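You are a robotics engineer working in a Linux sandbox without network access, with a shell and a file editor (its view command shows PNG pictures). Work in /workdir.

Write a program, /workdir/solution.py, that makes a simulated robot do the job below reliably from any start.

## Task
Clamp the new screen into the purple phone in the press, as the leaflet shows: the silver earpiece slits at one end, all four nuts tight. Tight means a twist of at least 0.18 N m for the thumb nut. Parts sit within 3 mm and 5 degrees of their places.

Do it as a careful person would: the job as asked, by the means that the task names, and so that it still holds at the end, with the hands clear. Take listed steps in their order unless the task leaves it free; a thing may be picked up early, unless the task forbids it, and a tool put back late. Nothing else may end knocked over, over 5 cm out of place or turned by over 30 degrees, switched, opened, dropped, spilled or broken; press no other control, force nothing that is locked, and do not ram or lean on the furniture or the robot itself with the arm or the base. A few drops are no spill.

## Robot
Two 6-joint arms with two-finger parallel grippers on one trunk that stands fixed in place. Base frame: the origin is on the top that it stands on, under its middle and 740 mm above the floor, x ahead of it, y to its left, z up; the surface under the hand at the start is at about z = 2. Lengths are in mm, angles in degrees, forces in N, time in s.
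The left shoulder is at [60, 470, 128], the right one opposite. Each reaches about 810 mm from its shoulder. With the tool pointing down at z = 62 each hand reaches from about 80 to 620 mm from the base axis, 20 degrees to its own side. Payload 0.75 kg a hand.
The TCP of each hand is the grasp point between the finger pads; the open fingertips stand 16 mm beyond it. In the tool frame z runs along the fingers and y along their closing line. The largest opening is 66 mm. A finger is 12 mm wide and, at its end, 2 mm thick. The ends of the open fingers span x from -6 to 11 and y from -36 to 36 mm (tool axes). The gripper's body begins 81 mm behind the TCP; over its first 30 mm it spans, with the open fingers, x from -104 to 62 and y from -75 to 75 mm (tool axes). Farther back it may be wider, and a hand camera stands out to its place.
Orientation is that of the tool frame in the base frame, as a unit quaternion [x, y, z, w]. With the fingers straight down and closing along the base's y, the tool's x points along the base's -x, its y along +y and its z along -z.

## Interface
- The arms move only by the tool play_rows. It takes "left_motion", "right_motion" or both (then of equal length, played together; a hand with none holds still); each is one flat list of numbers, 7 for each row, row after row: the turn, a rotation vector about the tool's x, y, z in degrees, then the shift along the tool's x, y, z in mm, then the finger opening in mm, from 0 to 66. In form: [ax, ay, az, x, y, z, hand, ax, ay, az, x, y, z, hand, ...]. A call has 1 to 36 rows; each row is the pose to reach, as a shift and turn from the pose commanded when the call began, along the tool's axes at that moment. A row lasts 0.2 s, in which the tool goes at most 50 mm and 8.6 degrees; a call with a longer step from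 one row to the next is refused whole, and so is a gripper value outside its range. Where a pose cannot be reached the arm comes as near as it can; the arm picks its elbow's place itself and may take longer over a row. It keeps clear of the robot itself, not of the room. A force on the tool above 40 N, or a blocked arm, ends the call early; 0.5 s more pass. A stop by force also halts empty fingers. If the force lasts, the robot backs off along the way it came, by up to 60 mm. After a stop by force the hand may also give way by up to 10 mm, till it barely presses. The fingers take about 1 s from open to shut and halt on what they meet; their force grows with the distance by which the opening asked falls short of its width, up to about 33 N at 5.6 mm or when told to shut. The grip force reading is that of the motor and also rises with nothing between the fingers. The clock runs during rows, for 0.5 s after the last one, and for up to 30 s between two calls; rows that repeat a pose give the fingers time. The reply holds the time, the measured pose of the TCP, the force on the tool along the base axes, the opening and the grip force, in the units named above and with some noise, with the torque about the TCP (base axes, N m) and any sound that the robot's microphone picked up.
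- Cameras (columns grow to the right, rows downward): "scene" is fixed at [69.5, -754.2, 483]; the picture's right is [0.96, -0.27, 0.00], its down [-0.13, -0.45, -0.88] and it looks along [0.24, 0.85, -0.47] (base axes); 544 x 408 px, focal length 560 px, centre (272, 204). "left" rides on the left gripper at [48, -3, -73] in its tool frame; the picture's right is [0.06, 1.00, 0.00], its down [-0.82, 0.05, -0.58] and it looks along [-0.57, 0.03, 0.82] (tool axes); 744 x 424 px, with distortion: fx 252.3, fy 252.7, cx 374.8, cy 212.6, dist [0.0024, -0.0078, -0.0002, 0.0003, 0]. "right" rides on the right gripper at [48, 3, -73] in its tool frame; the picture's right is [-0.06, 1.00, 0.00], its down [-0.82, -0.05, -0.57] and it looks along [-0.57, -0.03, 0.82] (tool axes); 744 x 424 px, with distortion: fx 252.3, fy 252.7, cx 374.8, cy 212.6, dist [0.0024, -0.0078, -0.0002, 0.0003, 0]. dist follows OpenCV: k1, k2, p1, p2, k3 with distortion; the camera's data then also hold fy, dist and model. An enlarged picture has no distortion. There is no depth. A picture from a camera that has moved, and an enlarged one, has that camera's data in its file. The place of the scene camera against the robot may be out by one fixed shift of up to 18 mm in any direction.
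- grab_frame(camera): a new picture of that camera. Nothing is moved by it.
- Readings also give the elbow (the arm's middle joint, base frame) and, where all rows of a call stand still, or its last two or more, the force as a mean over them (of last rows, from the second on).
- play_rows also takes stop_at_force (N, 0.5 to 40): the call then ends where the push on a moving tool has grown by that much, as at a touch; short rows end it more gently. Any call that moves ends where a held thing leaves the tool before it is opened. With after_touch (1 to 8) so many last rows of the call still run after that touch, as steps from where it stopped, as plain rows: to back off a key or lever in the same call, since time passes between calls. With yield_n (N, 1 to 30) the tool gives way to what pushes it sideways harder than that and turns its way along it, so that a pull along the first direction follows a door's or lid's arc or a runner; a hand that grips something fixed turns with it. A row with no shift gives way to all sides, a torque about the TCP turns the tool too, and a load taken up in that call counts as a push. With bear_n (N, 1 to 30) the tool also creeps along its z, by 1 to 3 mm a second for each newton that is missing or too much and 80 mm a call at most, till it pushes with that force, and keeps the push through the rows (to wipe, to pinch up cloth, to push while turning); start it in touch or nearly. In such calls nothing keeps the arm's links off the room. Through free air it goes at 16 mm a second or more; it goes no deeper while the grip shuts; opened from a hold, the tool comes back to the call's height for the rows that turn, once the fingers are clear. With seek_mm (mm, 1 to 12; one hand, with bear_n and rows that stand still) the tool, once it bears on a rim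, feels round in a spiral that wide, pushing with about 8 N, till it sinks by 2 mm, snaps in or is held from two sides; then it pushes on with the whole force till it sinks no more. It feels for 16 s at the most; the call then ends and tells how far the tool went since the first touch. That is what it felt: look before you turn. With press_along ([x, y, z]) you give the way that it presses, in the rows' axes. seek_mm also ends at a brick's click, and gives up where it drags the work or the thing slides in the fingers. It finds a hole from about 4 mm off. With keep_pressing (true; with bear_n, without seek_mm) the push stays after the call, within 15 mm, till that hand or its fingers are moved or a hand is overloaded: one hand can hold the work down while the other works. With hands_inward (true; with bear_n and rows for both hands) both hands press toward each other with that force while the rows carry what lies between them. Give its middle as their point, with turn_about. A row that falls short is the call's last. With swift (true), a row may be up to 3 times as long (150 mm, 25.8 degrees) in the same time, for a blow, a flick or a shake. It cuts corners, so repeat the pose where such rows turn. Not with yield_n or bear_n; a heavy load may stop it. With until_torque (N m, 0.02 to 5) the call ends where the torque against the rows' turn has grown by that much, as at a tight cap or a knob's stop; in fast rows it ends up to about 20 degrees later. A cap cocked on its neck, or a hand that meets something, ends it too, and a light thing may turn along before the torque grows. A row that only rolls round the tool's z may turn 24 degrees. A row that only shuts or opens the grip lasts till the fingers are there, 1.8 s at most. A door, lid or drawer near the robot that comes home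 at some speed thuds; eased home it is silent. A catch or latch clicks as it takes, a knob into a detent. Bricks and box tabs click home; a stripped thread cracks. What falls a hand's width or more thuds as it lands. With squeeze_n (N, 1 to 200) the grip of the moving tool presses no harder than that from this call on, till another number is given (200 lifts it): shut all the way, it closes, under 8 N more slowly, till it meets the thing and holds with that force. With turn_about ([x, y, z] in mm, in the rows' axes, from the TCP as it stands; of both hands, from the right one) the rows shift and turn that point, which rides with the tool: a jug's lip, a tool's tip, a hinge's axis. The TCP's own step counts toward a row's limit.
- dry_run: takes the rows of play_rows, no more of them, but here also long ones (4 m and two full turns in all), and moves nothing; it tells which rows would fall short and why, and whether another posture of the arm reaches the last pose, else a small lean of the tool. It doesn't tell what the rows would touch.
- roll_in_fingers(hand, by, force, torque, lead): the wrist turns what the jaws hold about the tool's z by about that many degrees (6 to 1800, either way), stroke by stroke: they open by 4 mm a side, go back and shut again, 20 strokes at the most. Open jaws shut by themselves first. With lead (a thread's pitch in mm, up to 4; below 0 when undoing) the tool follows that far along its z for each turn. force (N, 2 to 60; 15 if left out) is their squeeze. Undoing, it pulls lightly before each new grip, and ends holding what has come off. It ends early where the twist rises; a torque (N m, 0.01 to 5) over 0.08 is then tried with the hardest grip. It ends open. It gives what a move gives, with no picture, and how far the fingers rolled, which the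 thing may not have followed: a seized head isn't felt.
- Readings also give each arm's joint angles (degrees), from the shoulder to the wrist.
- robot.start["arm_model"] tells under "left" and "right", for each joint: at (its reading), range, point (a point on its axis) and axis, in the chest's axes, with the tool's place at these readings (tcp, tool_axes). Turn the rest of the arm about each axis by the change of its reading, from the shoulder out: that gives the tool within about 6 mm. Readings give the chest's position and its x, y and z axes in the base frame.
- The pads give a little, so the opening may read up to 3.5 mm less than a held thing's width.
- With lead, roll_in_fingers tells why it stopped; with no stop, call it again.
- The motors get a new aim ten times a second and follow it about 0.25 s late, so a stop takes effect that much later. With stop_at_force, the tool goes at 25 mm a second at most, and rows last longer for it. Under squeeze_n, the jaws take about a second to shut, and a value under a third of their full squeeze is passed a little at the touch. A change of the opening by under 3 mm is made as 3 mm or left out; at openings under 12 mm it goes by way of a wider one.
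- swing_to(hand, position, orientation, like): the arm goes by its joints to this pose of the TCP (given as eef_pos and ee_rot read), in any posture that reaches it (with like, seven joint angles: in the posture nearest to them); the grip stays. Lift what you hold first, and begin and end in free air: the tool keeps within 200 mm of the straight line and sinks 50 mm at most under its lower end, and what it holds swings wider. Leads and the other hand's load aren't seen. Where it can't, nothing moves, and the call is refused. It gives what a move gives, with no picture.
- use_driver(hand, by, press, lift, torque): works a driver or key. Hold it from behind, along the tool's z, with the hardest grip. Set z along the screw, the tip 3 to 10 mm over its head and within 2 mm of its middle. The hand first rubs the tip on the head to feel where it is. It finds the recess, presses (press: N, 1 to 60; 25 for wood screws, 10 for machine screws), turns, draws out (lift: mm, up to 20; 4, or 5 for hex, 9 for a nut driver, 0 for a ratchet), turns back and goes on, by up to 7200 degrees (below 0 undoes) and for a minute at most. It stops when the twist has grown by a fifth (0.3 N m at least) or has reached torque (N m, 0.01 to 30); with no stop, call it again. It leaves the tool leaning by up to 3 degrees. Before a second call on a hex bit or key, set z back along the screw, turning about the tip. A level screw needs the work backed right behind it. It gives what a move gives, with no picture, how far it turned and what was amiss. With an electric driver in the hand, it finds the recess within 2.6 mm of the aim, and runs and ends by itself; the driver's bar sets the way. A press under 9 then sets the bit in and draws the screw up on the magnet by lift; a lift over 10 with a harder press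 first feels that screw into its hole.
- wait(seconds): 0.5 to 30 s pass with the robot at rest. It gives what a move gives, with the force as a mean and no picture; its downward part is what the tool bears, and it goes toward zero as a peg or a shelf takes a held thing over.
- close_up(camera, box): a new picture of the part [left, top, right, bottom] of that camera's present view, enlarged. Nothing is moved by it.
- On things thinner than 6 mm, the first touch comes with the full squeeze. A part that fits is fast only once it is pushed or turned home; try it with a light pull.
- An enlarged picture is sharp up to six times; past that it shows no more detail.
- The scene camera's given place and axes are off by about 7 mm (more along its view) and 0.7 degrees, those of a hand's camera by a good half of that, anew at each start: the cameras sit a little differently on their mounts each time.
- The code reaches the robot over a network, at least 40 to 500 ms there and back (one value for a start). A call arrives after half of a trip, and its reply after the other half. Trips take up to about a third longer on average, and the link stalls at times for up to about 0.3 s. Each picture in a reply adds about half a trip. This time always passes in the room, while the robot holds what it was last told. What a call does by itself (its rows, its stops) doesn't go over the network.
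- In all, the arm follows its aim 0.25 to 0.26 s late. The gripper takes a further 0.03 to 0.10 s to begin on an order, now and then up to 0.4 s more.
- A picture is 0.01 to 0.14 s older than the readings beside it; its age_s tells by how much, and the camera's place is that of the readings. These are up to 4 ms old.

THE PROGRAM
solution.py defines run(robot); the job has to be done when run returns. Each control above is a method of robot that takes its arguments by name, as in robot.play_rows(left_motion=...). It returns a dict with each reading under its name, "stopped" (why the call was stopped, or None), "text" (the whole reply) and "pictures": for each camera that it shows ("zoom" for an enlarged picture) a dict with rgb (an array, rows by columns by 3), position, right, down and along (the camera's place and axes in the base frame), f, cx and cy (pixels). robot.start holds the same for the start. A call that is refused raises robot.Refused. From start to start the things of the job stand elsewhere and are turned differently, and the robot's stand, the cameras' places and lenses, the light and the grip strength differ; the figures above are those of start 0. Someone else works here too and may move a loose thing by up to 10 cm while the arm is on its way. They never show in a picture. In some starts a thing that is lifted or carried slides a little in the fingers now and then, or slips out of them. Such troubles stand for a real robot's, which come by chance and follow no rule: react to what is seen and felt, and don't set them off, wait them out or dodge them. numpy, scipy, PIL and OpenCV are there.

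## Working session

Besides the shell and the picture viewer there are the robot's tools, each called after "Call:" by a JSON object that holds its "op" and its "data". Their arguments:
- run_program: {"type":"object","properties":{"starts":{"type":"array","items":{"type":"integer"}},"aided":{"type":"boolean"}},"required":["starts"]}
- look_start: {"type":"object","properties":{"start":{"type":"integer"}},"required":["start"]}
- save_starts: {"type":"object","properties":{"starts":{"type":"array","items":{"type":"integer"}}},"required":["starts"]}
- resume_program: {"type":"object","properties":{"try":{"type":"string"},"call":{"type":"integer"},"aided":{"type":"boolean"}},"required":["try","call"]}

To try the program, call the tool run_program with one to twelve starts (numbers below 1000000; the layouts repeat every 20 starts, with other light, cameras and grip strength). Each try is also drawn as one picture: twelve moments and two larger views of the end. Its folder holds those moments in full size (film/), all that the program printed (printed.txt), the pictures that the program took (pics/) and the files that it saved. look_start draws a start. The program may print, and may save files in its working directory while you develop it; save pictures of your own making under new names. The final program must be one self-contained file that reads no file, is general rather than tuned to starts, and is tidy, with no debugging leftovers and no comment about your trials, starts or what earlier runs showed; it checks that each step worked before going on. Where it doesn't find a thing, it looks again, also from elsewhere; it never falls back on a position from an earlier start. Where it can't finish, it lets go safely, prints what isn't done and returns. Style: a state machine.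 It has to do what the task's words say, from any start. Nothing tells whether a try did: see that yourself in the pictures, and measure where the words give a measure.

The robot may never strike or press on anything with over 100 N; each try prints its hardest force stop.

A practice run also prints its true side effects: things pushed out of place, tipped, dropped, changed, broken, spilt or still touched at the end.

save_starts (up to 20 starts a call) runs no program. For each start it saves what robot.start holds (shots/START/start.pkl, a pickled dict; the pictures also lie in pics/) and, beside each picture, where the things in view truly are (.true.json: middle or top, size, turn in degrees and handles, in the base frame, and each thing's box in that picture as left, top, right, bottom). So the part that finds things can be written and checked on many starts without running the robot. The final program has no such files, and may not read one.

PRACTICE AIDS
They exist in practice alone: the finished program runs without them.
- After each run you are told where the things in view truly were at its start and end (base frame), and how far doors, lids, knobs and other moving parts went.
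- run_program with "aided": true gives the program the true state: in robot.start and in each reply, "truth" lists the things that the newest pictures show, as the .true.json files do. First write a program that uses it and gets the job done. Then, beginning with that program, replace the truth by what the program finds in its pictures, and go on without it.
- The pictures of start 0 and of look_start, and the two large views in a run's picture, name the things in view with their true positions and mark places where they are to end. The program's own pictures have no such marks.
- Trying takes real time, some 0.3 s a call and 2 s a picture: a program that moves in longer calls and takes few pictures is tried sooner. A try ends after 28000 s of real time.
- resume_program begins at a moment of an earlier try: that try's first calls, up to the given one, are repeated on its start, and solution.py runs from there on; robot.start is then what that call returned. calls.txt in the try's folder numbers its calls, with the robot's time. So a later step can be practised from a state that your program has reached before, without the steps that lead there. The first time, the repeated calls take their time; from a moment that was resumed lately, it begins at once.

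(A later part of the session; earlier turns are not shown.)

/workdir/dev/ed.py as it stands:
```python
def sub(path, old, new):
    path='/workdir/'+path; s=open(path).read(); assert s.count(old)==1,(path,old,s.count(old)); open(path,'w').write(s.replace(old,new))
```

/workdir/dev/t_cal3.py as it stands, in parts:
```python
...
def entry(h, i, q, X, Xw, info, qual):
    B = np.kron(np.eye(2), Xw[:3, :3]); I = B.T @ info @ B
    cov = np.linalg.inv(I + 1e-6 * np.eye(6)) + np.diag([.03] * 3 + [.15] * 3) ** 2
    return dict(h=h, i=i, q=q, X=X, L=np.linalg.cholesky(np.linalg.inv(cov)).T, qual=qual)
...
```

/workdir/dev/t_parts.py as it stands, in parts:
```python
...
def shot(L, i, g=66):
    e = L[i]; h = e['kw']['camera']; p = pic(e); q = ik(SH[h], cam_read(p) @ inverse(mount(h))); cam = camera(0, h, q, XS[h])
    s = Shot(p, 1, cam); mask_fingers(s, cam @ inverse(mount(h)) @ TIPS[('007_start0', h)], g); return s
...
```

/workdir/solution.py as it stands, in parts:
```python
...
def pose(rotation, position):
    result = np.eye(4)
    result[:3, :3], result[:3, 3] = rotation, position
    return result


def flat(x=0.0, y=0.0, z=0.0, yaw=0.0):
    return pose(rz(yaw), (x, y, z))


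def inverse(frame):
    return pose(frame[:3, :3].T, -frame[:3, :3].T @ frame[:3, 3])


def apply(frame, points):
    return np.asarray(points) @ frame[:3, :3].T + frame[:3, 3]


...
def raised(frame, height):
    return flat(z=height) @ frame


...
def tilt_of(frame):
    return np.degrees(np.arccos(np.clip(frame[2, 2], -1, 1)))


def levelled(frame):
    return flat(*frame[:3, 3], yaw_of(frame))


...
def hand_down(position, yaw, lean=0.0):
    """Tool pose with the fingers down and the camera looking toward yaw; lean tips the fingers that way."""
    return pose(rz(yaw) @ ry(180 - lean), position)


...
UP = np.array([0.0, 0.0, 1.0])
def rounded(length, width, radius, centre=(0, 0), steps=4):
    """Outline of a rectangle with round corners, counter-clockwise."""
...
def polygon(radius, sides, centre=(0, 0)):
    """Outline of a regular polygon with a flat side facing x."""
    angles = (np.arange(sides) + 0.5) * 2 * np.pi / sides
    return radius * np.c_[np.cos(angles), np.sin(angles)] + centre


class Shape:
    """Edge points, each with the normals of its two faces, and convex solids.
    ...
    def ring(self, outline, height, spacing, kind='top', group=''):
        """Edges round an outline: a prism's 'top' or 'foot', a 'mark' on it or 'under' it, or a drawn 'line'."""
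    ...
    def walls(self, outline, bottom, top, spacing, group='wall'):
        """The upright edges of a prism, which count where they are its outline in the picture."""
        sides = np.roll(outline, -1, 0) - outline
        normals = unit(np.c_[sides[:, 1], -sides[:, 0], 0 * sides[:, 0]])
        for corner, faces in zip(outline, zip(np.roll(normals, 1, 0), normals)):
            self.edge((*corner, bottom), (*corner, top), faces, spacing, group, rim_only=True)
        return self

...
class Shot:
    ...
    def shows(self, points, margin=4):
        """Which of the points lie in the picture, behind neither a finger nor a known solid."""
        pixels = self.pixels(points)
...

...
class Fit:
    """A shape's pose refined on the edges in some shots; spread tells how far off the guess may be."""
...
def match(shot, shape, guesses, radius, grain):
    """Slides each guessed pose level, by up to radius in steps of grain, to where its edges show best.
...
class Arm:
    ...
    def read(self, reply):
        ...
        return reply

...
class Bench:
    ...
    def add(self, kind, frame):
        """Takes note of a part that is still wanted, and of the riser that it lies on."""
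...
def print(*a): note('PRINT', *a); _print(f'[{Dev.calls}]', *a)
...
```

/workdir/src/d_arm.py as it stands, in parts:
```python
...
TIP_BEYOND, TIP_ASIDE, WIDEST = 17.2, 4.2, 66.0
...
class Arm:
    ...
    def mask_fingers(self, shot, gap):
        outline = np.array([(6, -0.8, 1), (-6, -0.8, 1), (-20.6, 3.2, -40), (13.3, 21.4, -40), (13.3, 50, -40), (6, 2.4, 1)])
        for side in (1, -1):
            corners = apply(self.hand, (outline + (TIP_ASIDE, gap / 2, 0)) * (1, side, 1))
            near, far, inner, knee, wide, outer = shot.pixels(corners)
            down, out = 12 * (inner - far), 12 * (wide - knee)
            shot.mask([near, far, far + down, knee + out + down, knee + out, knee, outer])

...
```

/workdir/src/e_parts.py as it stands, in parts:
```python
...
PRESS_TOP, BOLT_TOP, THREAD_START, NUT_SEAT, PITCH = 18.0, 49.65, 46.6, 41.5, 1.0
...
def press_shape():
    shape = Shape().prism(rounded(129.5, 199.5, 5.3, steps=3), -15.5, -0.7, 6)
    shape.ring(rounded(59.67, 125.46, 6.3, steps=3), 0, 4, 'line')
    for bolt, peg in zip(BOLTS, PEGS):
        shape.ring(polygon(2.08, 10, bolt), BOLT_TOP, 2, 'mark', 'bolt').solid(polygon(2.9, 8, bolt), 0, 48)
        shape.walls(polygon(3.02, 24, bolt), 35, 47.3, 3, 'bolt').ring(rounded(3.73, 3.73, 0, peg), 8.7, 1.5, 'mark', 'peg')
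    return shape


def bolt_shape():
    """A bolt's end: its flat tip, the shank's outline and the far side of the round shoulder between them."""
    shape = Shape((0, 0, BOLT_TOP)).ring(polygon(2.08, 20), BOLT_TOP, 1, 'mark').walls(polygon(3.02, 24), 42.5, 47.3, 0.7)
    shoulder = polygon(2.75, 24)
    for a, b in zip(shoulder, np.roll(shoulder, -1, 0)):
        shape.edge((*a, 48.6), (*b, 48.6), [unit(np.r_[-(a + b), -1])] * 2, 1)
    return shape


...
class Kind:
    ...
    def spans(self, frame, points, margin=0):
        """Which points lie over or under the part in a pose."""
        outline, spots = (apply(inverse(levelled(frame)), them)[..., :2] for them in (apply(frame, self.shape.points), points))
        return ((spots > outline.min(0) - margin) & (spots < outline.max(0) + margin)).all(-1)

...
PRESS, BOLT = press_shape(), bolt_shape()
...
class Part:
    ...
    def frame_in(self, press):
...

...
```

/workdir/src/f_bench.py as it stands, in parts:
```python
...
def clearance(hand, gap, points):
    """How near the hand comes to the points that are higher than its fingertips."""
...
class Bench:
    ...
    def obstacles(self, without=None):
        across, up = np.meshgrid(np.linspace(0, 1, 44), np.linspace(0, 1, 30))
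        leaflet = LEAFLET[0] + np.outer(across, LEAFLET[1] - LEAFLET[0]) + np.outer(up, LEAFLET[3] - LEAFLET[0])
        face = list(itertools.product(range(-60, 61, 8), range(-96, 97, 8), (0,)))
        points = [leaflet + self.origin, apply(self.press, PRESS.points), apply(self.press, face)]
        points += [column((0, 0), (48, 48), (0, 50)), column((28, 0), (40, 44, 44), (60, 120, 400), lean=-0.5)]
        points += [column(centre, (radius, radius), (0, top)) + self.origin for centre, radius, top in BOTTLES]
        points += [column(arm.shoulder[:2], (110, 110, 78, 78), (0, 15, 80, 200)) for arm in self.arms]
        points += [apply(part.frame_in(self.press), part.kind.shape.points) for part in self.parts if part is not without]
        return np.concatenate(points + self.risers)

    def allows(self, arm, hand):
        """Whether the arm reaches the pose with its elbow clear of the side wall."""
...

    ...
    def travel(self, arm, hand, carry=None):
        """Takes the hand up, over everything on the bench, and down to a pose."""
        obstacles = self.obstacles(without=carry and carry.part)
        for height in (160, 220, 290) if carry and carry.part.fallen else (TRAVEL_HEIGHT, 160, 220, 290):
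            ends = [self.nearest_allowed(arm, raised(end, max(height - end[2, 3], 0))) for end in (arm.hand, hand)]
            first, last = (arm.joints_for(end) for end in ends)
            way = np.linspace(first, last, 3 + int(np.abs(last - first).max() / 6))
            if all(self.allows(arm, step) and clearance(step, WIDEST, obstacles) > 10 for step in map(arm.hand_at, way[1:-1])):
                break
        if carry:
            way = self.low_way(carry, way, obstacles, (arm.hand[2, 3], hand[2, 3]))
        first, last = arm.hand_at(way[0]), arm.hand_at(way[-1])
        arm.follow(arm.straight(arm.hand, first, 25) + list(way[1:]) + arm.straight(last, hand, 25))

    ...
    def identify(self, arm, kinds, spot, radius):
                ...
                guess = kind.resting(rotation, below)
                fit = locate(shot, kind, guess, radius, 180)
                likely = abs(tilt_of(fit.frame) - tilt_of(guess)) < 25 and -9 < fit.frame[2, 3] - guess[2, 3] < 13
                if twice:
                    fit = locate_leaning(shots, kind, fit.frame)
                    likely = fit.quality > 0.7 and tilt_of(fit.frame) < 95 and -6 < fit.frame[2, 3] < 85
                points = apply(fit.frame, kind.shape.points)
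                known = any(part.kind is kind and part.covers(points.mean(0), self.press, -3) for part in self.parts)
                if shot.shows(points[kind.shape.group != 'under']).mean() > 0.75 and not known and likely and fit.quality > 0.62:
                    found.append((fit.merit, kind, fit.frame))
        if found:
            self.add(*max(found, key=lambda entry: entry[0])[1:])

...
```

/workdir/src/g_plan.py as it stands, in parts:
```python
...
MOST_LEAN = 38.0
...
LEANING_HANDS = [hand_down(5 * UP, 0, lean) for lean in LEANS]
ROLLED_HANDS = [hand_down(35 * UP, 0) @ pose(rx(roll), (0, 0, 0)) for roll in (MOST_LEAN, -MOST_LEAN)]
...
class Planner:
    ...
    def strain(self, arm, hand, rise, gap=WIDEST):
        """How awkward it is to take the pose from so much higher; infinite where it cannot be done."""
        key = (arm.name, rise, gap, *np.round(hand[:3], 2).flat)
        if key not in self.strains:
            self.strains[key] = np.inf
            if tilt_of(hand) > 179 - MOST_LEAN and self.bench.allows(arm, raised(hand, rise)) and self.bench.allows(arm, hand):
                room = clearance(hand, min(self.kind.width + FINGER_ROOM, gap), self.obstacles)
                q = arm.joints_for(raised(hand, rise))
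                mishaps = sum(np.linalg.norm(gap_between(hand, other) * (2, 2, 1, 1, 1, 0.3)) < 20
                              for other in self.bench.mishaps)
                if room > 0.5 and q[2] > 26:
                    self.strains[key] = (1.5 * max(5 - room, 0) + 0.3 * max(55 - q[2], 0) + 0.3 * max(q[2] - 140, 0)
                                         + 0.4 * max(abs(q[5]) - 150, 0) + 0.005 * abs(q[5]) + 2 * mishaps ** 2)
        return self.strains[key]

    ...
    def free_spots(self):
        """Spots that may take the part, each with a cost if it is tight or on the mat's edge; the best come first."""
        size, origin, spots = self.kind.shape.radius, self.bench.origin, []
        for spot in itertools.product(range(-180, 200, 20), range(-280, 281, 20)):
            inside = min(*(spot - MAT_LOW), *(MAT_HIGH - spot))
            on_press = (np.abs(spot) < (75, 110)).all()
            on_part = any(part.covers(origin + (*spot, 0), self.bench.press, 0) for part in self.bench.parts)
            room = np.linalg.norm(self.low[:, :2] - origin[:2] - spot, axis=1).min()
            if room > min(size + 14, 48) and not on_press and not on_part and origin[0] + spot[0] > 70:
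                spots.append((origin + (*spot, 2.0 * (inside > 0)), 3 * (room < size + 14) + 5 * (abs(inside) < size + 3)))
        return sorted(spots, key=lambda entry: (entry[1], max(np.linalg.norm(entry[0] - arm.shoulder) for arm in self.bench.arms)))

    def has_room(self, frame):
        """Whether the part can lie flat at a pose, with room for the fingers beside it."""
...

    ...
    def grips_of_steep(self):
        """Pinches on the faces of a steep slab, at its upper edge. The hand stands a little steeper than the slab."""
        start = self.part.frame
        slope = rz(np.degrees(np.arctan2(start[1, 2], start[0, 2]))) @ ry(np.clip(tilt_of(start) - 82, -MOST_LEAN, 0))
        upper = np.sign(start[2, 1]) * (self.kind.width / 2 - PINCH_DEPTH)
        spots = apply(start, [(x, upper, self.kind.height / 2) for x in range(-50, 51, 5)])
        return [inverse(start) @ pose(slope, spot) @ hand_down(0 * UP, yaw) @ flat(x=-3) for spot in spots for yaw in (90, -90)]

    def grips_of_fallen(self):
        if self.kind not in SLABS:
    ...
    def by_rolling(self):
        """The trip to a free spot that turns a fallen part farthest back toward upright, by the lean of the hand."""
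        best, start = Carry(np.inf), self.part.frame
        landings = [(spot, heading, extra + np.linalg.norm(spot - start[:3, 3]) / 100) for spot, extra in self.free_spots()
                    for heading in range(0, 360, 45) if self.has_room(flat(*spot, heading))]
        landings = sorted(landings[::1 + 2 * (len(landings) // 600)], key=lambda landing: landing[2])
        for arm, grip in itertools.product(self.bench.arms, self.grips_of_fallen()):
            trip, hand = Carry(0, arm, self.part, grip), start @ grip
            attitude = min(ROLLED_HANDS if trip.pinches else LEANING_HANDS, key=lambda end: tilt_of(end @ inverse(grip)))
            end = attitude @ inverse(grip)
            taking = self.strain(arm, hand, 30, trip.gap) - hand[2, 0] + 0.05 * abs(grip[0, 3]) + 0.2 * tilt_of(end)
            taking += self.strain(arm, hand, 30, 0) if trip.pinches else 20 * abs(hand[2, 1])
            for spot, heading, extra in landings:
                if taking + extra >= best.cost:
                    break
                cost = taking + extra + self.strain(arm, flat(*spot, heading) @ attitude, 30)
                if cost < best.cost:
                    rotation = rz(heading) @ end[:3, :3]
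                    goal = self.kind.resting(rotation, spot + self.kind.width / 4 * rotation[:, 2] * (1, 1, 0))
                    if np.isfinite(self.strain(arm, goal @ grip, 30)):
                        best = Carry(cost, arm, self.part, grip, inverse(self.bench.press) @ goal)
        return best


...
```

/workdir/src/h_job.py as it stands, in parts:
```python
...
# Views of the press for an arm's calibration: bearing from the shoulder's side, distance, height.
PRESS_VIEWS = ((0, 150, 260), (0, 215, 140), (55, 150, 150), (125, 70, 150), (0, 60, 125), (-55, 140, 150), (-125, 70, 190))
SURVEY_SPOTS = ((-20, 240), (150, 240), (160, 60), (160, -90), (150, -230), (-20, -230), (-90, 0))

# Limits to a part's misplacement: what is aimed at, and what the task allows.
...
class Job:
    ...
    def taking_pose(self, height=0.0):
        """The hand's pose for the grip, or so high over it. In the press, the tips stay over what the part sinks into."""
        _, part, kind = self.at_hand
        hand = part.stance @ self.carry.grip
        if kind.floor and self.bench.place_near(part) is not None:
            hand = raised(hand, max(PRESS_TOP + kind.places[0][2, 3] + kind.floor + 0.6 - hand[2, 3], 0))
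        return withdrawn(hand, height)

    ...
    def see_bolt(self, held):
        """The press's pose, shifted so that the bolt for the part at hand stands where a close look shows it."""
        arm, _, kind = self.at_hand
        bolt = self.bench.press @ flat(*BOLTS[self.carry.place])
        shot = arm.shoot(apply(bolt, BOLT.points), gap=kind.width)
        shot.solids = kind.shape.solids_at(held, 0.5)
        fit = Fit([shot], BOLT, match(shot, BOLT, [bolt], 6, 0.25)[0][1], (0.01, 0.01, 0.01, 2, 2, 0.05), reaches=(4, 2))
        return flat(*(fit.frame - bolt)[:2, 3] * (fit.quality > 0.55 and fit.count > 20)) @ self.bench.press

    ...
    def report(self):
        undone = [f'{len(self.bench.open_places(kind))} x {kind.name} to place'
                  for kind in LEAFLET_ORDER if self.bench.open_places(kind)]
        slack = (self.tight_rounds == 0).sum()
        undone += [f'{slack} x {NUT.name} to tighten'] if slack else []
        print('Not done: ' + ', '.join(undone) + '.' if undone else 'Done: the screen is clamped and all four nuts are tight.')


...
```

```bash
cd /workdir; cat runs/061_start97/printed.txt | tail -20; cat runs/061_start97/notes.txt | tail -40 | cut -c1-200; diff src_bak_053/h_job.py src/h_job.py | head -120
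```

```text
calls 321 sim 466 real 126 cpu 3
[291 424]   move r 13 to [ 337.5 -140.3   45.9] dq [ 46.7  27.2   5.    8.3 -39.1 -49.3] miss [ 0.23 -0.1   0.19 -1.17  1.26  1.32] F [-1.2, -1.1, -0.5] w 66.0
[292 424]   locate top pad q1.00 n87 [ 338.97 -143.71    1.54] gap [ 0.13 -0.03 -0.02  0.19  0.83  0.06] tilt 0.1
[293 425]   move r 2 to [ 339.9 -141.7   19.8] dq [-0.1  2.8  1.6  0.4 -4.2 -0.7] miss [ 0.07 -0.26  0.37  0.95 -0.97  1.12] F [0.4, 0.1, -0.2] w 66.0
[294 425]   locate top pad q1.00 n89 [ 338.79 -143.4     1.48] gap [ 0.04 -0.03 -0.01 -0.18  0.31 -0.06] tilt 0.1
[297 430]   hover 3 miss [-0.05  0.41 -0.09 -0.31  0.5   0.1 ] trim [ 0.11  0.05 -0.03 -0.01  0.06  0.16] F [-0.2, 0.9, 3.0]
[297 430] STATE grasp
[298 432]   sink z 5.1 miss [-0.02  0.44 -0.26  0.38  1.41 -0.5 ] F [0.3, 0.6, 3.2] w 66.0
[299 433]   fingers (0,) {'squeeze_n': 14} w 54.1 grip 12.7
[300 435]   move r 4 to [ 338.8 -140.1   23.1] dq [-0.  -2.1 -1.2 -0.4  3.2  0.7] miss [ 0.03  0.24 -0.14  0.04  0.63 -1.44] F [1.0, -0.3, -2.1] w 54.1
[300 435] STATE bring
[301 439]   move r 16 to [295.5  78.8  54.5] dq [ 19.1  30.1 -58.6  -5.1  25.4  25.5] miss [-0.02  0.07  0.26 -1.53 -0.7   1.39] F [-1.9, -5.0, -1.5] w 54.2
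[301 439] STATE align
[302 439]   locate top pad q1.00 n78 [295.63  75.23  51.65] gap [-0.08 -0.4   0.27  0.1  -0.58  0.25] tilt 0.3
[303 439]   press q0.94 n62 [-0.05 -0.    0.18 -0.22 -0.48 -0.24] sd [0.07 0.1  0.11]
[304 441]   hover 1 miss [ 0.11 -0.17  0.11  0.13  0.82  1.74] trim [ 0.05  0.05  0.2   0.03 -0.06  0.22] F [0.2, 1.6, 2.0]
[305 441]   locate top pad q1.00 n77 [296.94  76.54  40.09] gap [ 0.16 -0.04  0.03 -0.03 -0.32  0.1 ] tilt 0.3
[306 441]   press q0.97 n63 [ 0.01 -0.    0.17  0.25  0.13 -0.12] sd [0.06 0.08 0.08]
[312 451]   hover 6 miss [-0.22  0.21 -0.45  0.46  0.39 -2.49] trim [-0.01 -0.39  0.63 -0.11 -0.32  0.  ] F [2.6, 4.7, 2.0]
[312 451] STATE insert
[313 452]   sink z 32.7 miss [-0.1   0.23 -0.47 -0.05 -0.17  0.8 ] F [4.8, 10.0, 6.4] w 54.2
[313 452]   MIS insert top pad [ 0.2  -0.7   0.25  0.47] [-0.09 -0.17 -0.7 ]
[313 452] STATE release
[314 453]   fingers (64,) {} w 64.3 grip 0.2
[314 453] STATE inspect
[315 455]   move r 6 to [294.8  79.   83.1] dq [ 0.  -0.6 -7.2 -0.1  7.8  0.7] miss [ 0.13 -0.32 -0.3   0.11 -0.49  6.07] F [-5.7, -11.4, -1.8] w 64.3
[316 456]   move r 2 to [295.   64.2  76.3] dq [-0.6 -4.7  9.2  0.1 -4.5 -1. ] miss [-0.03  0.29 -0.09  0.48 -0.02 -4.22] F [3.1, 6.1, -0.6] w 64.3
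[317 456]   locate top pad q0.97 n108 [297.38  75.72  31.16] gap [ 0.4  -0.01 -0.02  2.63 -0.18  0.52] tilt 0.2
[318 456]   press q0.87 n107 [ 0.05  0.02 -0.09 -0.02 -0.02 -0.34] sd [0.07 0.11 0.14]
[318 456]   MIS inspect top pad [0.52 0.   0.2  0.08] [ 0.32 -0.4   0.  ]
[318 456] STATE choose
[318 456] STATE check_stops
[319 462]   move r 15 to [ 360.3 -468.8  236.2] dq [-64.9 -55.   48.5  -4.3  15.2  24.5] miss [ 0.18  0.32  0.07  0.26  1.15 -1.81] F [2.7, -0.3, -1.1] w 64.3
[320 466]   move l 13 to [275.4 113.  230.2] dq [-58.7  23.8 -26.6   0.2   3.4  -0.1] miss [ 0.35  0.09 -0.07 -1.01  2.57  0.16] F [-2.4, 4.5, -2.7] w 14.3
[321 466]   press q0.92 n136 [ 0.11  0.01 -0.23  0.27  0.66  0.19] sd [0.07 0.1  0.23]
[321 466]   locate corner stop q0.99 n90 [336.03 147.41  18.49] gap [-0.02 -0.02  3.96  0.15  0.23  0.17] tilt 0.1
[321 466]   locate corner stop q1.00 n68 [334.68   5.48  18.1 ] gap [-0.04 -0.   -2.75  0.33 -0.11  0.05] tilt 0.1
[321 466]   locate corner stop q1.00 n86 [260.3  147.89  18.54] gap [-0.01 -0.02  0.12  0.02 -0.11  0.2 ] tilt 0.1
[321 466]   locate corner stop q0.92 n66 [258.58   6.82  18.13] gap [-0.03  0.    0.06 -0.19  0.42  0.07] tilt 0.1
[321 466] STATE choose
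[321 466] STATE approach pressure plate left place 0 cost 6.1 lean 20 shift None at [-2.44 -1.41]
5c5
< MOST_SETBACKS, MOST_SEARCHES, MOST_TRIES, MOST_STROKES, MOST_ROUNDS = 40, 3, 3, 12, 12
---
> MOST_SETBACKS, MOST_SEARCHES, MOST_TRIES, MOST_STROKES, MOST_ROUNDS = 40, 3, 3, 12, 18
12a13
> MOST_STOP_TURN = 4.0
26c27
<         self.calibrated, self.setbacks, self.searches = False, 0, 0
---
>         self.calibrated, self.stops_checked, self.setbacks, self.searches = False, False, 0, 0
138a140,141
>         if kind is PLATE and not self.stops_checked:
>             return self.check_stops
263c266
<             arm.hover(raised(self.target, kind.entry + 2.5), within)
---
>             arm.hover(raised(self.target, max(kind.entry, self.carry.drop) + 2.5), within)
313c316
<         home = max(kind.floor - self.carry.grip[2, 3], 0)
---
>         home = self.carry.drop
368a372,413
> 
>     # The corner stops, which what went in between them may have turned on their pegs
> 
>     def check_stops(self):
>         bench, self.stops_checked = self.bench, True
>         shot = bench.go_over(bench.press[:3, 3], 0).shoot(apply(bench.press, PRESS.points))
>         shot.solids = bench.solids(margin=1)
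>         press = locate_press(shot, bench.press)
>         for stop in (part for part in bench.parts if part.kind is STOP and part.place is not None):
>             shot.solids, goal = bench.solids(without=stop), STOP.places[stop.place]
>             fit = locate(shot, STOP, press.frame @ goal, 2, 6, (0.3, 0.3, 6, 2, 2, 0.5))
>             turn = yaw_of(inverse(press.frame @ goal) @ fit.frame)
>             if min(press.quality, fit.quality) > 0.6 and abs(turn) > MOST_STOP_TURN and stop.tries < MOST_TRIES:
>                 print(f'A {STOP.name} has been turned.')
>                 stop.frame, stop.tries = goal @ flat(yaw=turn), stop.tries + 1
>                 self.carry = Planner(bench, stop).grip_in_place()
>                 if np.isfinite(self.carry.cost):
>                     return self.square_stop
>         return self.choose
> 
>     def square_stop(self):
>         """Takes a stop as it stands on its peg, and turns it back with the wrist."""
>         bench, (arm, stop, _) = self.bench, self.at_hand
>         frame, goal, self.stops_checked = stop.frame_in(bench.press), STOP.places[stop.place], False
>         bench.take_over(arm)
>         arm.opening = self.carry.gap
>         bench.travel(arm, raised(frame @ self.carry.grip, 30))
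>         shot = arm.shoot(STOP.box(frame, 10))
>         shot.solids = bench.solids(without=stop)
>         fit = locate(shot, STOP, frame, 6, 0)
>         if fit.quality < 0.5:
>             raise Setback(f'the {STOP.name} is not seen from near by')
>         hand = levelled(fit.frame) @ self.carry.grip
>         arm.hover(raised(hand, STOP.height + 2), 1.0, tries=4)
>         if arm.lower(hand, 1.5) > 3.5:
>             raise Setback(f'the fingers did not get down beside the {STOP.name}')
>         arm.set_fingers(0, squeeze_n=STOP.squeeze)
>         arm.roll(yaw_of(inverse(goal) @ stop.frame), pace=2)
>         arm.set_fingers(self.carry.gap)
>         arm.move(raised(arm.hand, 30), pace=6)
>         stop.frame, self.carry = goal, None
>         return self.check_stops
```

```bash
cd /workdir; awk 'length>120 {print FILENAME":"FNR": "length}' src/*.py; python3 -m pyflakes --version 2>/dev/null; cat dev/ed.py; cat dev/mm.sh; sed -n 1,60p dev/mock.py
```

```text
src/d_arm.py:261: 125
src/e_parts.py:17: 124
src/e_parts.py:23: 122
src/e_parts.py:144: 127
src/f_bench.py:90: 122
src/f_bench.py:114: 127
src/f_bench.py:239: 129
src/g_plan.py:70: 127
src/g_plan.py:111: 123
src/g_plan.py:112: 131
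src/g_plan.py:192: 128
src/g_plan.py:203: 123
src/g_plan.py:208: 121
src/h_job.py:8: 124
src/h_job.py:191: 122
src/h_job.py:296: 121
src/h_job.py:541: 127
def sub(path, old, new):
    path='/workdir/'+path; s=open(path).read(); assert s.count(old)==1,(path,old,s.count(old)); open(path,'w').write(s.replace(old,new))
#!/bin/bash
for i in $(seq $1 $2); do L=$((i % 20)); T=$(python3 -c "print([0.5,1,1.3][$i%3])"); echo "$L $i $T: $(timeout 300 python3 mock.py $L $i $T 2>&1 | grep -v -E '^(Setback|The |Looking)' | sort -u | tail -4 | cut -c1-600 | tr '\n' '~')"; done
"""logic test with a perfect robot and truth-based vision"""
from t_plan import *
import traceback
seed=int(sys.argv[2]); trouble=float(sys.argv[3]); rng=np.random.default_rng(seed)
T=setup(int(sys.argv[1])); truthparts=T.parts; P=T.press; [truthparts.append(Part(k,flat(*next(sp for sp,ex in Planner(T,T.loose(k)[0]).free_spots() if sp[0]>130 and sp[2]>1)))) for k in (NUT,SPACER) if len(T.loose(k))<4]
for p in truthparts:
    if p.kind in (BASE_PAD,SCREEN): T.risers.append(apply(flat(*p.frame[:2,3],RISER_TOP,yaw_of(p.frame)),[(x,y,0) for x in range(-60,61,6) for y in range(-24,25,6)]))
class Fk:
    def __init__(s,frame,q): s.frame,s.quality,s.count,s.information,s.spread,s.merit=frame,q,100,np.eye(6)*100,np.zeros(6),100*q
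    def share(s,g): return 1
class Robot:
    class Refused(Exception): pass
    def __init__(s):
        s.start=pickle.load(open(f'../shots/{sys.argv[1]}/start.pkl','rb')); s.A={n:Arm(s,n) for n in ('left','right')}
        s.cmd={n:flat(*a.shoulder)@tool_at(a.q) for n,a in s.A.items()}; s.w={'left':66,'right':66}; s.held={}; s.calls=0; s.t=0
    def reply(s,stopped=None):
        s.calls+=1; r=dict(stopped=stopped,text='')
        for n,a in s.A.items():
            q=joints_at(flat(*-a.shoulder)@s.cmd[n]); r[n+'_joint angles']=np.insert(q*np.where(SIDEWAYS,-a.side,1),2,0); r[n+'_eef_pos']=s.cmd[n][:3,3]; r[n+'_grip_width']=s.w[n]; r[n+'_wrist_torque']=[0,0,0.1+rng.normal()*0.02+(max(59.2-s.held[n][0].frame[2,3],0)*1.5 if n in s.held else 0)]
        return r
    def swing_to(s,hand,position,orientation): s.cmd[hand]=pose(Rotation.from_quat(orientation).as_matrix(),position); return s.reply()
    def play_rows(s,**k):
        n='left' if 'left_motion' in k else 'right'; rows=np.reshape(k[n+'_motion'],(-1,7)); assert len(rows)<=36; s.t+=0.7+0.2*len(rows)
        c0=s.cmd[n]; prev=np.eye(4)
        for r in rows:
            step=pose(turn_of(r[:3]),r[3:6]); g=gap_between(step,prev); prev=step
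            assert np.linalg.norm(g[3:])<=50 and (np.linalg.norm(g[:3])<=8.6 or np.linalg.norm(g[[0,1,3,4,5]])<1e-3 and abs(g[2])<=24),g
            s.cmd[n]=c0@step; H=s.cmd[n]@flat(z=TIP_BEYOND)
            if n in s.held:
                p,grip=s.held[n]
                if r[6]>s.w[n]+3 or rng.random()<trouble*0.002:
                    del s.held[n]; f=levelled(p.frame); local=apply(inverse(P),f[:3,3]); near=[g for g in p.kind.places if np.linalg.norm(g[:2,3]-local[:2])<4]
                    if near: f[:2,3]=(P@near[0])[:2,3]+rng.normal(size=2)*(0.2+2*(rng.random()<trouble*0.2)*(p.kind not in (NUT,SPACER))); f[2,3]=min(f[2,3],(P@near[0])[2,3]) if p.kind is NUT else (P@near[0])[2,3]
                    elif r[6]>s.w[n]+3: f[2,3]=2
                    else:
                        PL=Planner(T,p); f[:3,3]=min(((sp,ex) for sp,ex in PL.free_spots() if sp[0]>110),key=lambda e:np.linalg.norm(e[0]-f[:3,3])+60*e[1])[0]
                    p.frame=f
                    if r[6]<=s.w[n]+3: s.w[n]=0; return s.reply('the held thing left the tool')
                elif 'until_torque' in k or p.kind is NUT and 55<p.frame[2,3]<64 and np.abs(r[[0,1,3,4]]).max()==0:
                    p.frame=raised(p.frame,-g[2]/360)@flat(yaw=-g[2])
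                    if p.frame[2,3]<59.1 and 'until_torque' in k: return s.reply('torque')
                    continue
                else: p.frame=H@inverse(grip); continue
            if r[6]==0 and s.w[n]>0:
                c=[p for p in truthparts if np.linalg.norm((apply(p.frame,p.kind.shape.middle)-H[:3,3])[:2])<12 and p.frame[2,3]+p.kind.height>H[2,3] and s.w[n]>p.kind.width]
                if c and rng.random()>trouble*0.05: p=max(c,key=lambda p:p.frame[2,3]); s.held[n]=p,inverse(p.frame)@H; s.w[n]=p.kind.width-1; continue
            s.w[n]=r[6]
            if rng.random()<trouble*0.0005: return s.reply('force')
        return s.reply()
    def grab_frame(s,camera): return dict(pictures={camera:s.start['pictures'][camera]})
    def close_up(s,camera,box): assert box[2]>box[0] and box[3]>box[1] and min(box)>=0; return dict(pictures={'zoom':s.start['pictures'][camera]})
def locate(shot,kind,guess,radius,turn,spread=None):
    c=[p for p in truthparts if p.kind.name==kind.name and np.linalg.norm((apply(p.frame,kind.shape.middle)-apply(guess,kind.shape.middle))[:2])<1.4*radius+2 and abs(p.frame[2,3]-guess[2,3])<9]
    if not c or rng.random()<trouble*0.02: return Fk(guess,0.2)
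    f=c[0].frame; return Fk(min((kind.turned(f,y) for y in range(0,360,kind.period)),key=lambda g:abs(wrapped(yaw_of(g)-yaw_of(guess)))),0.9)
def locate_press(shot,guess): return Fk(P,0.2 if rng.random()<trouble*0.05 else 0.9)
def search_press(shot,guess,r,t,z,accept): return Fk(P,0.9) if accept(Fk(P,0.9)) and rng.random()>trouble*0.1 else None
def screen_seat(shot,phone): return rng.random()>trouble*0.5,rng.normal(size=2)*2
Job.see_bolt=lambda j,h:j.bench.press; Arm.find_fingers=lambda a:True; Bench.balance=lambda *a:None; Shot.shows=lambda s,p,m=4:np.ones(len(p),bool)
Bench.spots=lambda b,shot,sign:[shot.on_level(shot.pixels(apply(p.frame,p.kind.shape.middle)),sign[1])[0] for p in truthparts if p.kind.sign is sign and np.linalg.norm(p.frame[:2,3]-shot.eye[:2])<220]
```

```bash
cd /workdir; cp -r src src_bak_061; cd dev; python3 - <<'E'
from ed import sub
sub('src/d_arm.py',"""        outline = np.array([(6, -0.8, 1), (-6, -0.8, 1), (-20.6, 3.2, -40), (13.3, 21.4, -40), (13.3, 50, -40), (6, 2.4, 1)])
""","""        outline = np.array([(6, -0.8, 1), (-6, -0.8, 1), (-20.6, 3.2, -40),
                            (13.3, 21.4, -40), (13.3, 50, -40), (6, 2.4, 1)])
""")
sub('src/e_parts.py',"""        shape.walls(polygon(3.02, 24, bolt), 35, 47.3, 3, 'bolt').ring(rounded(3.73, 3.73, 0, peg), 8.7, 1.5, 'mark', 'peg')
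""","""        shape.walls(polygon(3.02, 24, bolt), 35, 47.3, 3, 'bolt')
        shape.ring(rounded(3.73, 3.73, 0, peg), 8.7, 1.5, 'mark', 'peg')
""")
sub('src/e_parts.py',"""    shape = Shape((0, 0, BOLT_TOP)).ring(polygon(2.08, 20), BOLT_TOP, 1, 'mark').walls(polygon(3.02, 24), 42.5, 47.3, 0.7)
""","""    shape = Shape((0, 0, BOLT_TOP)).ring(polygon(2.08, 20), BOLT_TOP, 1, 'mark')
    shape.walls(polygon(3.02, 24), 42.5, 47.3, 0.7)
""")
sub('src/e_parts.py',"""        outline, spots = (apply(inverse(levelled(frame)), them)[..., :2] for them in (apply(frame, self.shape.points), points))
""","""        to_plan = inverse(levelled(frame))
        outline, spots = (apply(to_plan, them)[..., :2] for them in (apply(frame, self.shape.points), points))
""")
sub('src/f_bench.py',"""        points += [apply(part.frame_in(self.press), part.kind.shape.points) for part in self.parts if part is not without]
""","""        points += [apply(part.frame_in(self.press), part.kind.shape.points)
                   for part in self.parts if part is not without]
""")
sub('src/f_bench.py',"""            if all(self.allows(arm, step) and clearance(step, WIDEST, obstacles) > 10 for step in map(arm.hand_at, way[1:-1])):
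""","""            steps = map(arm.hand_at, way[1:-1])
            if all(self.allows(arm, step) and clearance(step, WIDEST, obstacles) > 10 for step in steps):
""")
sub('src/f_bench.py',"""                if shot.shows(points[kind.shape.group != 'under']).mean() > 0.75 and not known and likely and fit.quality > 0.62:
""","""                in_view = shot.shows(points[kind.shape.group != 'under']).mean() > 0.75
                if in_view and likely and not known and fit.quality > 0.62:
""")
sub('src/g_plan.py',"""            if tilt_of(hand) > 179 - MOST_LEAN and self.bench.allows(arm, raised(hand, rise)) and self.bench.allows(arm, hand):
""","""            if tilt_of(hand) > 179 - MOST_LEAN and all(self.bench.allows(arm, raised(hand, up)) for up in (rise, 0)):
""")
sub('src/g_plan.py',"""                spots.append((origin + (*spot, 2.0 * (inside > 0)), 3 * (room < size + 14) + 5 * (abs(inside) < size + 3)))
        return sorted(spots, key=lambda entry: (entry[1], max(np.linalg.norm(entry[0] - arm.shoulder) for arm in self.bench.arms)))
""","""                cost = 3 * (room < size + 14) + 5 * (abs(inside) < size + 3)
                spots.append((origin + (*spot, 2.0 * (inside > 0)), cost))
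        shoulders = np.array([arm.shoulder for arm in self.bench.arms])
        return sorted(spots, key=lambda entry: (entry[1], np.linalg.norm(entry[0] - shoulders, axis=1).max()))
""")
sub('src/g_plan.py',"""        return [inverse(start) @ pose(slope, spot) @ hand_down(0 * UP, yaw) @ flat(x=-3) for spot in spots for yaw in (90, -90)]
""","""        return [inverse(start) @ pose(slope, spot) @ hand_down(0 * UP, yaw) @ flat(x=-3)
                for spot in spots for yaw in (90, -90)]
""")
sub('src/g_plan.py',"""        landings = [(spot, heading, extra + np.linalg.norm(spot - start[:3, 3]) / 100) for spot, extra in self.free_spots()
                    for heading in range(0, 360, 45) if self.has_room(flat(*spot, heading))]
""","""        landings = [(spot, heading, extra + np.linalg.norm(spot - start[:3, 3]) / 100)
                    for spot, extra in self.free_spots() for heading in range(0, 360, 45)
                    if self.has_room(flat(*spot, heading))]
""")
sub('src/g_plan.py',"""            attitude = min(ROLLED_HANDS if trip.pinches else LEANING_HANDS, key=lambda end: tilt_of(end @ inverse(grip)))
""","""            attitudes = ROLLED_HANDS if trip.pinches else LEANING_HANDS
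            attitude = min(attitudes, key=lambda end: tilt_of(end @ inverse(grip)))
""")
sub('src/h_job.py',"""PRESS_VIEWS = ((0, 150, 260), (0, 215, 140), (55, 150, 150), (125, 70, 150), (0, 60, 125), (-55, 140, 150), (-125, 70, 190))
""","""PRESS_VIEWS = ((0, 150, 260), (0, 215, 140), (55, 150, 150), (125, 70, 150),
               (0, 60, 125), (-55, 140, 150), (-125, 70, 190))
""")
sub('src/h_job.py','''"""The hand's pose for the grip, or so high over it. In the press, the tips stay over what the part sinks into."""''',
 '''"""The hand's pose for the grip, or so high over it. In the press, the tips stay over the part's seat."""''')
sub('src/h_job.py',"""        fit = Fit([shot], BOLT, match(shot, BOLT, [bolt], 6, 0.25)[0][1], (0.01, 0.01, 0.01, 2, 2, 0.05), reaches=(4, 2))
""","""        guess = match(shot, BOLT, [bolt], 6, 0.25)[0][1]
        fit = Fit([shot], BOLT, guess, (0.01, 0.01, 0.01, 2, 2, 0.05), reaches=(4, 2))
""")
sub('src/h_job.py',"""        print('Not done: ' + ', '.join(undone) + '.' if undone else 'Done: the screen is clamped and all four nuts are tight.')
""","""        if undone:
            print('Not done: ' + ', '.join(undone) + '.')
        else:
            print('Done: the screen is clamped and all four nuts are tight.')
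""")
E
cd ..; awk 'length>120 {print FILENAME":"FNR": "length}' src/*.py; python3 build.py final; grep -n -i -E 'trial|start [0-9]|debug|earlier run|todo|xxx' solution.py; cd dev; sed -n 61,100p mock.py; (time timeout 280 python3 mock.py 0 0 0.5) 2>&1 | tail -12 | cut -c1-300
```

```text
2018 lines
import lib; Arm.resting_aim=lambda a,q:q; lib.JOINT_FRICTION=JOINT_FRICTION*0; lib.locate,lib.locate_press,lib.search_press,lib.screen_seat=locate,locate_press,search_press,screen_seat
lib.locate_leaning=lambda shots,kind,guess:locate(shots[0],kind,guess,10,180)
_lw=Bench.low_way
def lw(b,c,way,ob,e):
    w=_lw(b,c,way,ob,e)
    if len(sys.argv)>4: print(c.part.kind.name,[int((c.arm.hand_at(q)@inverse(c.grip))[2,3]) for q in w],'tilt',round(max(tilt_of(c.arm.hand_at(q)@inverse(c.grip)) for q in w)))
    return w
Bench.low_way=lw
_p=print
def pr(*a):
    if sys.exc_info()[0] not in (None,Setback): _p('EXC',' '.join(f'{f.name}:{f.lineno}' for f in traceback.extract_tb(sys.exc_info()[2])),repr(sys.exc_info()[1]))
    _p(*a)
lib.print=pr
R=Robot(); job=Job(R); job.run(); print('calls',R.calls,'t',round(R.t),'setbacks',job.setbacks)
for k in LEAFLET_ORDER:
    if job.bench.open_places(k): print(k.name,'known',[(p.frame[:3,3].round(),p.place) for p in job.bench.parts if p.kind is k],'true',[p.frame[:3,3].round() for p in truthparts if p.kind is k],job.bench.origin); break
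if any(job.bench.open_places(k) for k in LEAFLET_ORDER):
    pickle.dump(dict(press=job.bench.press,origin=job.bench.origin,risers=job.bench.risers,mishaps=job.bench.mishaps,parts=[(p.kind.name,p.frame,p.place) for p in job.bench.parts],layout=int(sys.argv[1])),open(f'../tmp/stuck_{sys.argv[1]}_{seed}.pkl','wb'))
Setback in approach: the left arm was stopped: force
Setback in insert: the left arm was stopped: the held thing left the tool
Looking for the thumb nut again.
Setback in run_down: the fingers have no hold on the thumb nut
Setback in run_down: the fingers have no hold on the thumb nut
Setback in tighten: the fingers have no hold on the thumb nut
Done: the screen is clamped and all four nuts are tight.
calls 586 t 1155 setbacks 6

real	0m21.924s
user	0m20.926s
sys	0m1.160s
```

```bash
cd /workdir; python3 - <<'E'
import ast,re,collections,builtins,symtable
s=open('solution.py').read(); t=ast.parse(s)
words=collections.Counter(re.findall(r'[A-Za-z_]\w*',s))
names=set()
for n in ast.walk(t):
    if isinstance(n,(ast.FunctionDef,ast.ClassDef)): names.add(n.name)
    elif isinstance(n,ast.Name) and isinstance(n.ctx,ast.Store): names.add(n.id)
    elif isinstance(n,ast.Attribute) and isinstance(n.ctx,ast.Store): names.add(n.attr)
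    elif isinstance(n,ast.arg): names.add(n.arg)
print('used once:',[n for n in names if words[n]==1])
top=symtable.symtable(s,'s','exec'); g={x.get_name() for x in top.get_symbols() if x.is_assigned() or x.is_imported()}
def walk(tb):
    for x in tb.get_symbols():
        if x.is_global() and x.get_name() not in g and not hasattr(builtins,x.get_name()): print('undefined',x.get_name(),tb.get_name())
    for c in tb.get_children(): walk(c)
walk(top)
print('open(' in s, 'pickle' in s, 'truth' in s)
E
tail -5 solution.py; md5sum solution.py; cp solution.py tmp/final_062.py
```

```text
used once: []
False False False
            print('Done: the screen is clamped and all four nuts are tight.')


def run(robot):
    Job(robot).run()
824a6c51d4f7aa5663cd91baca616ce0  solution.py
```

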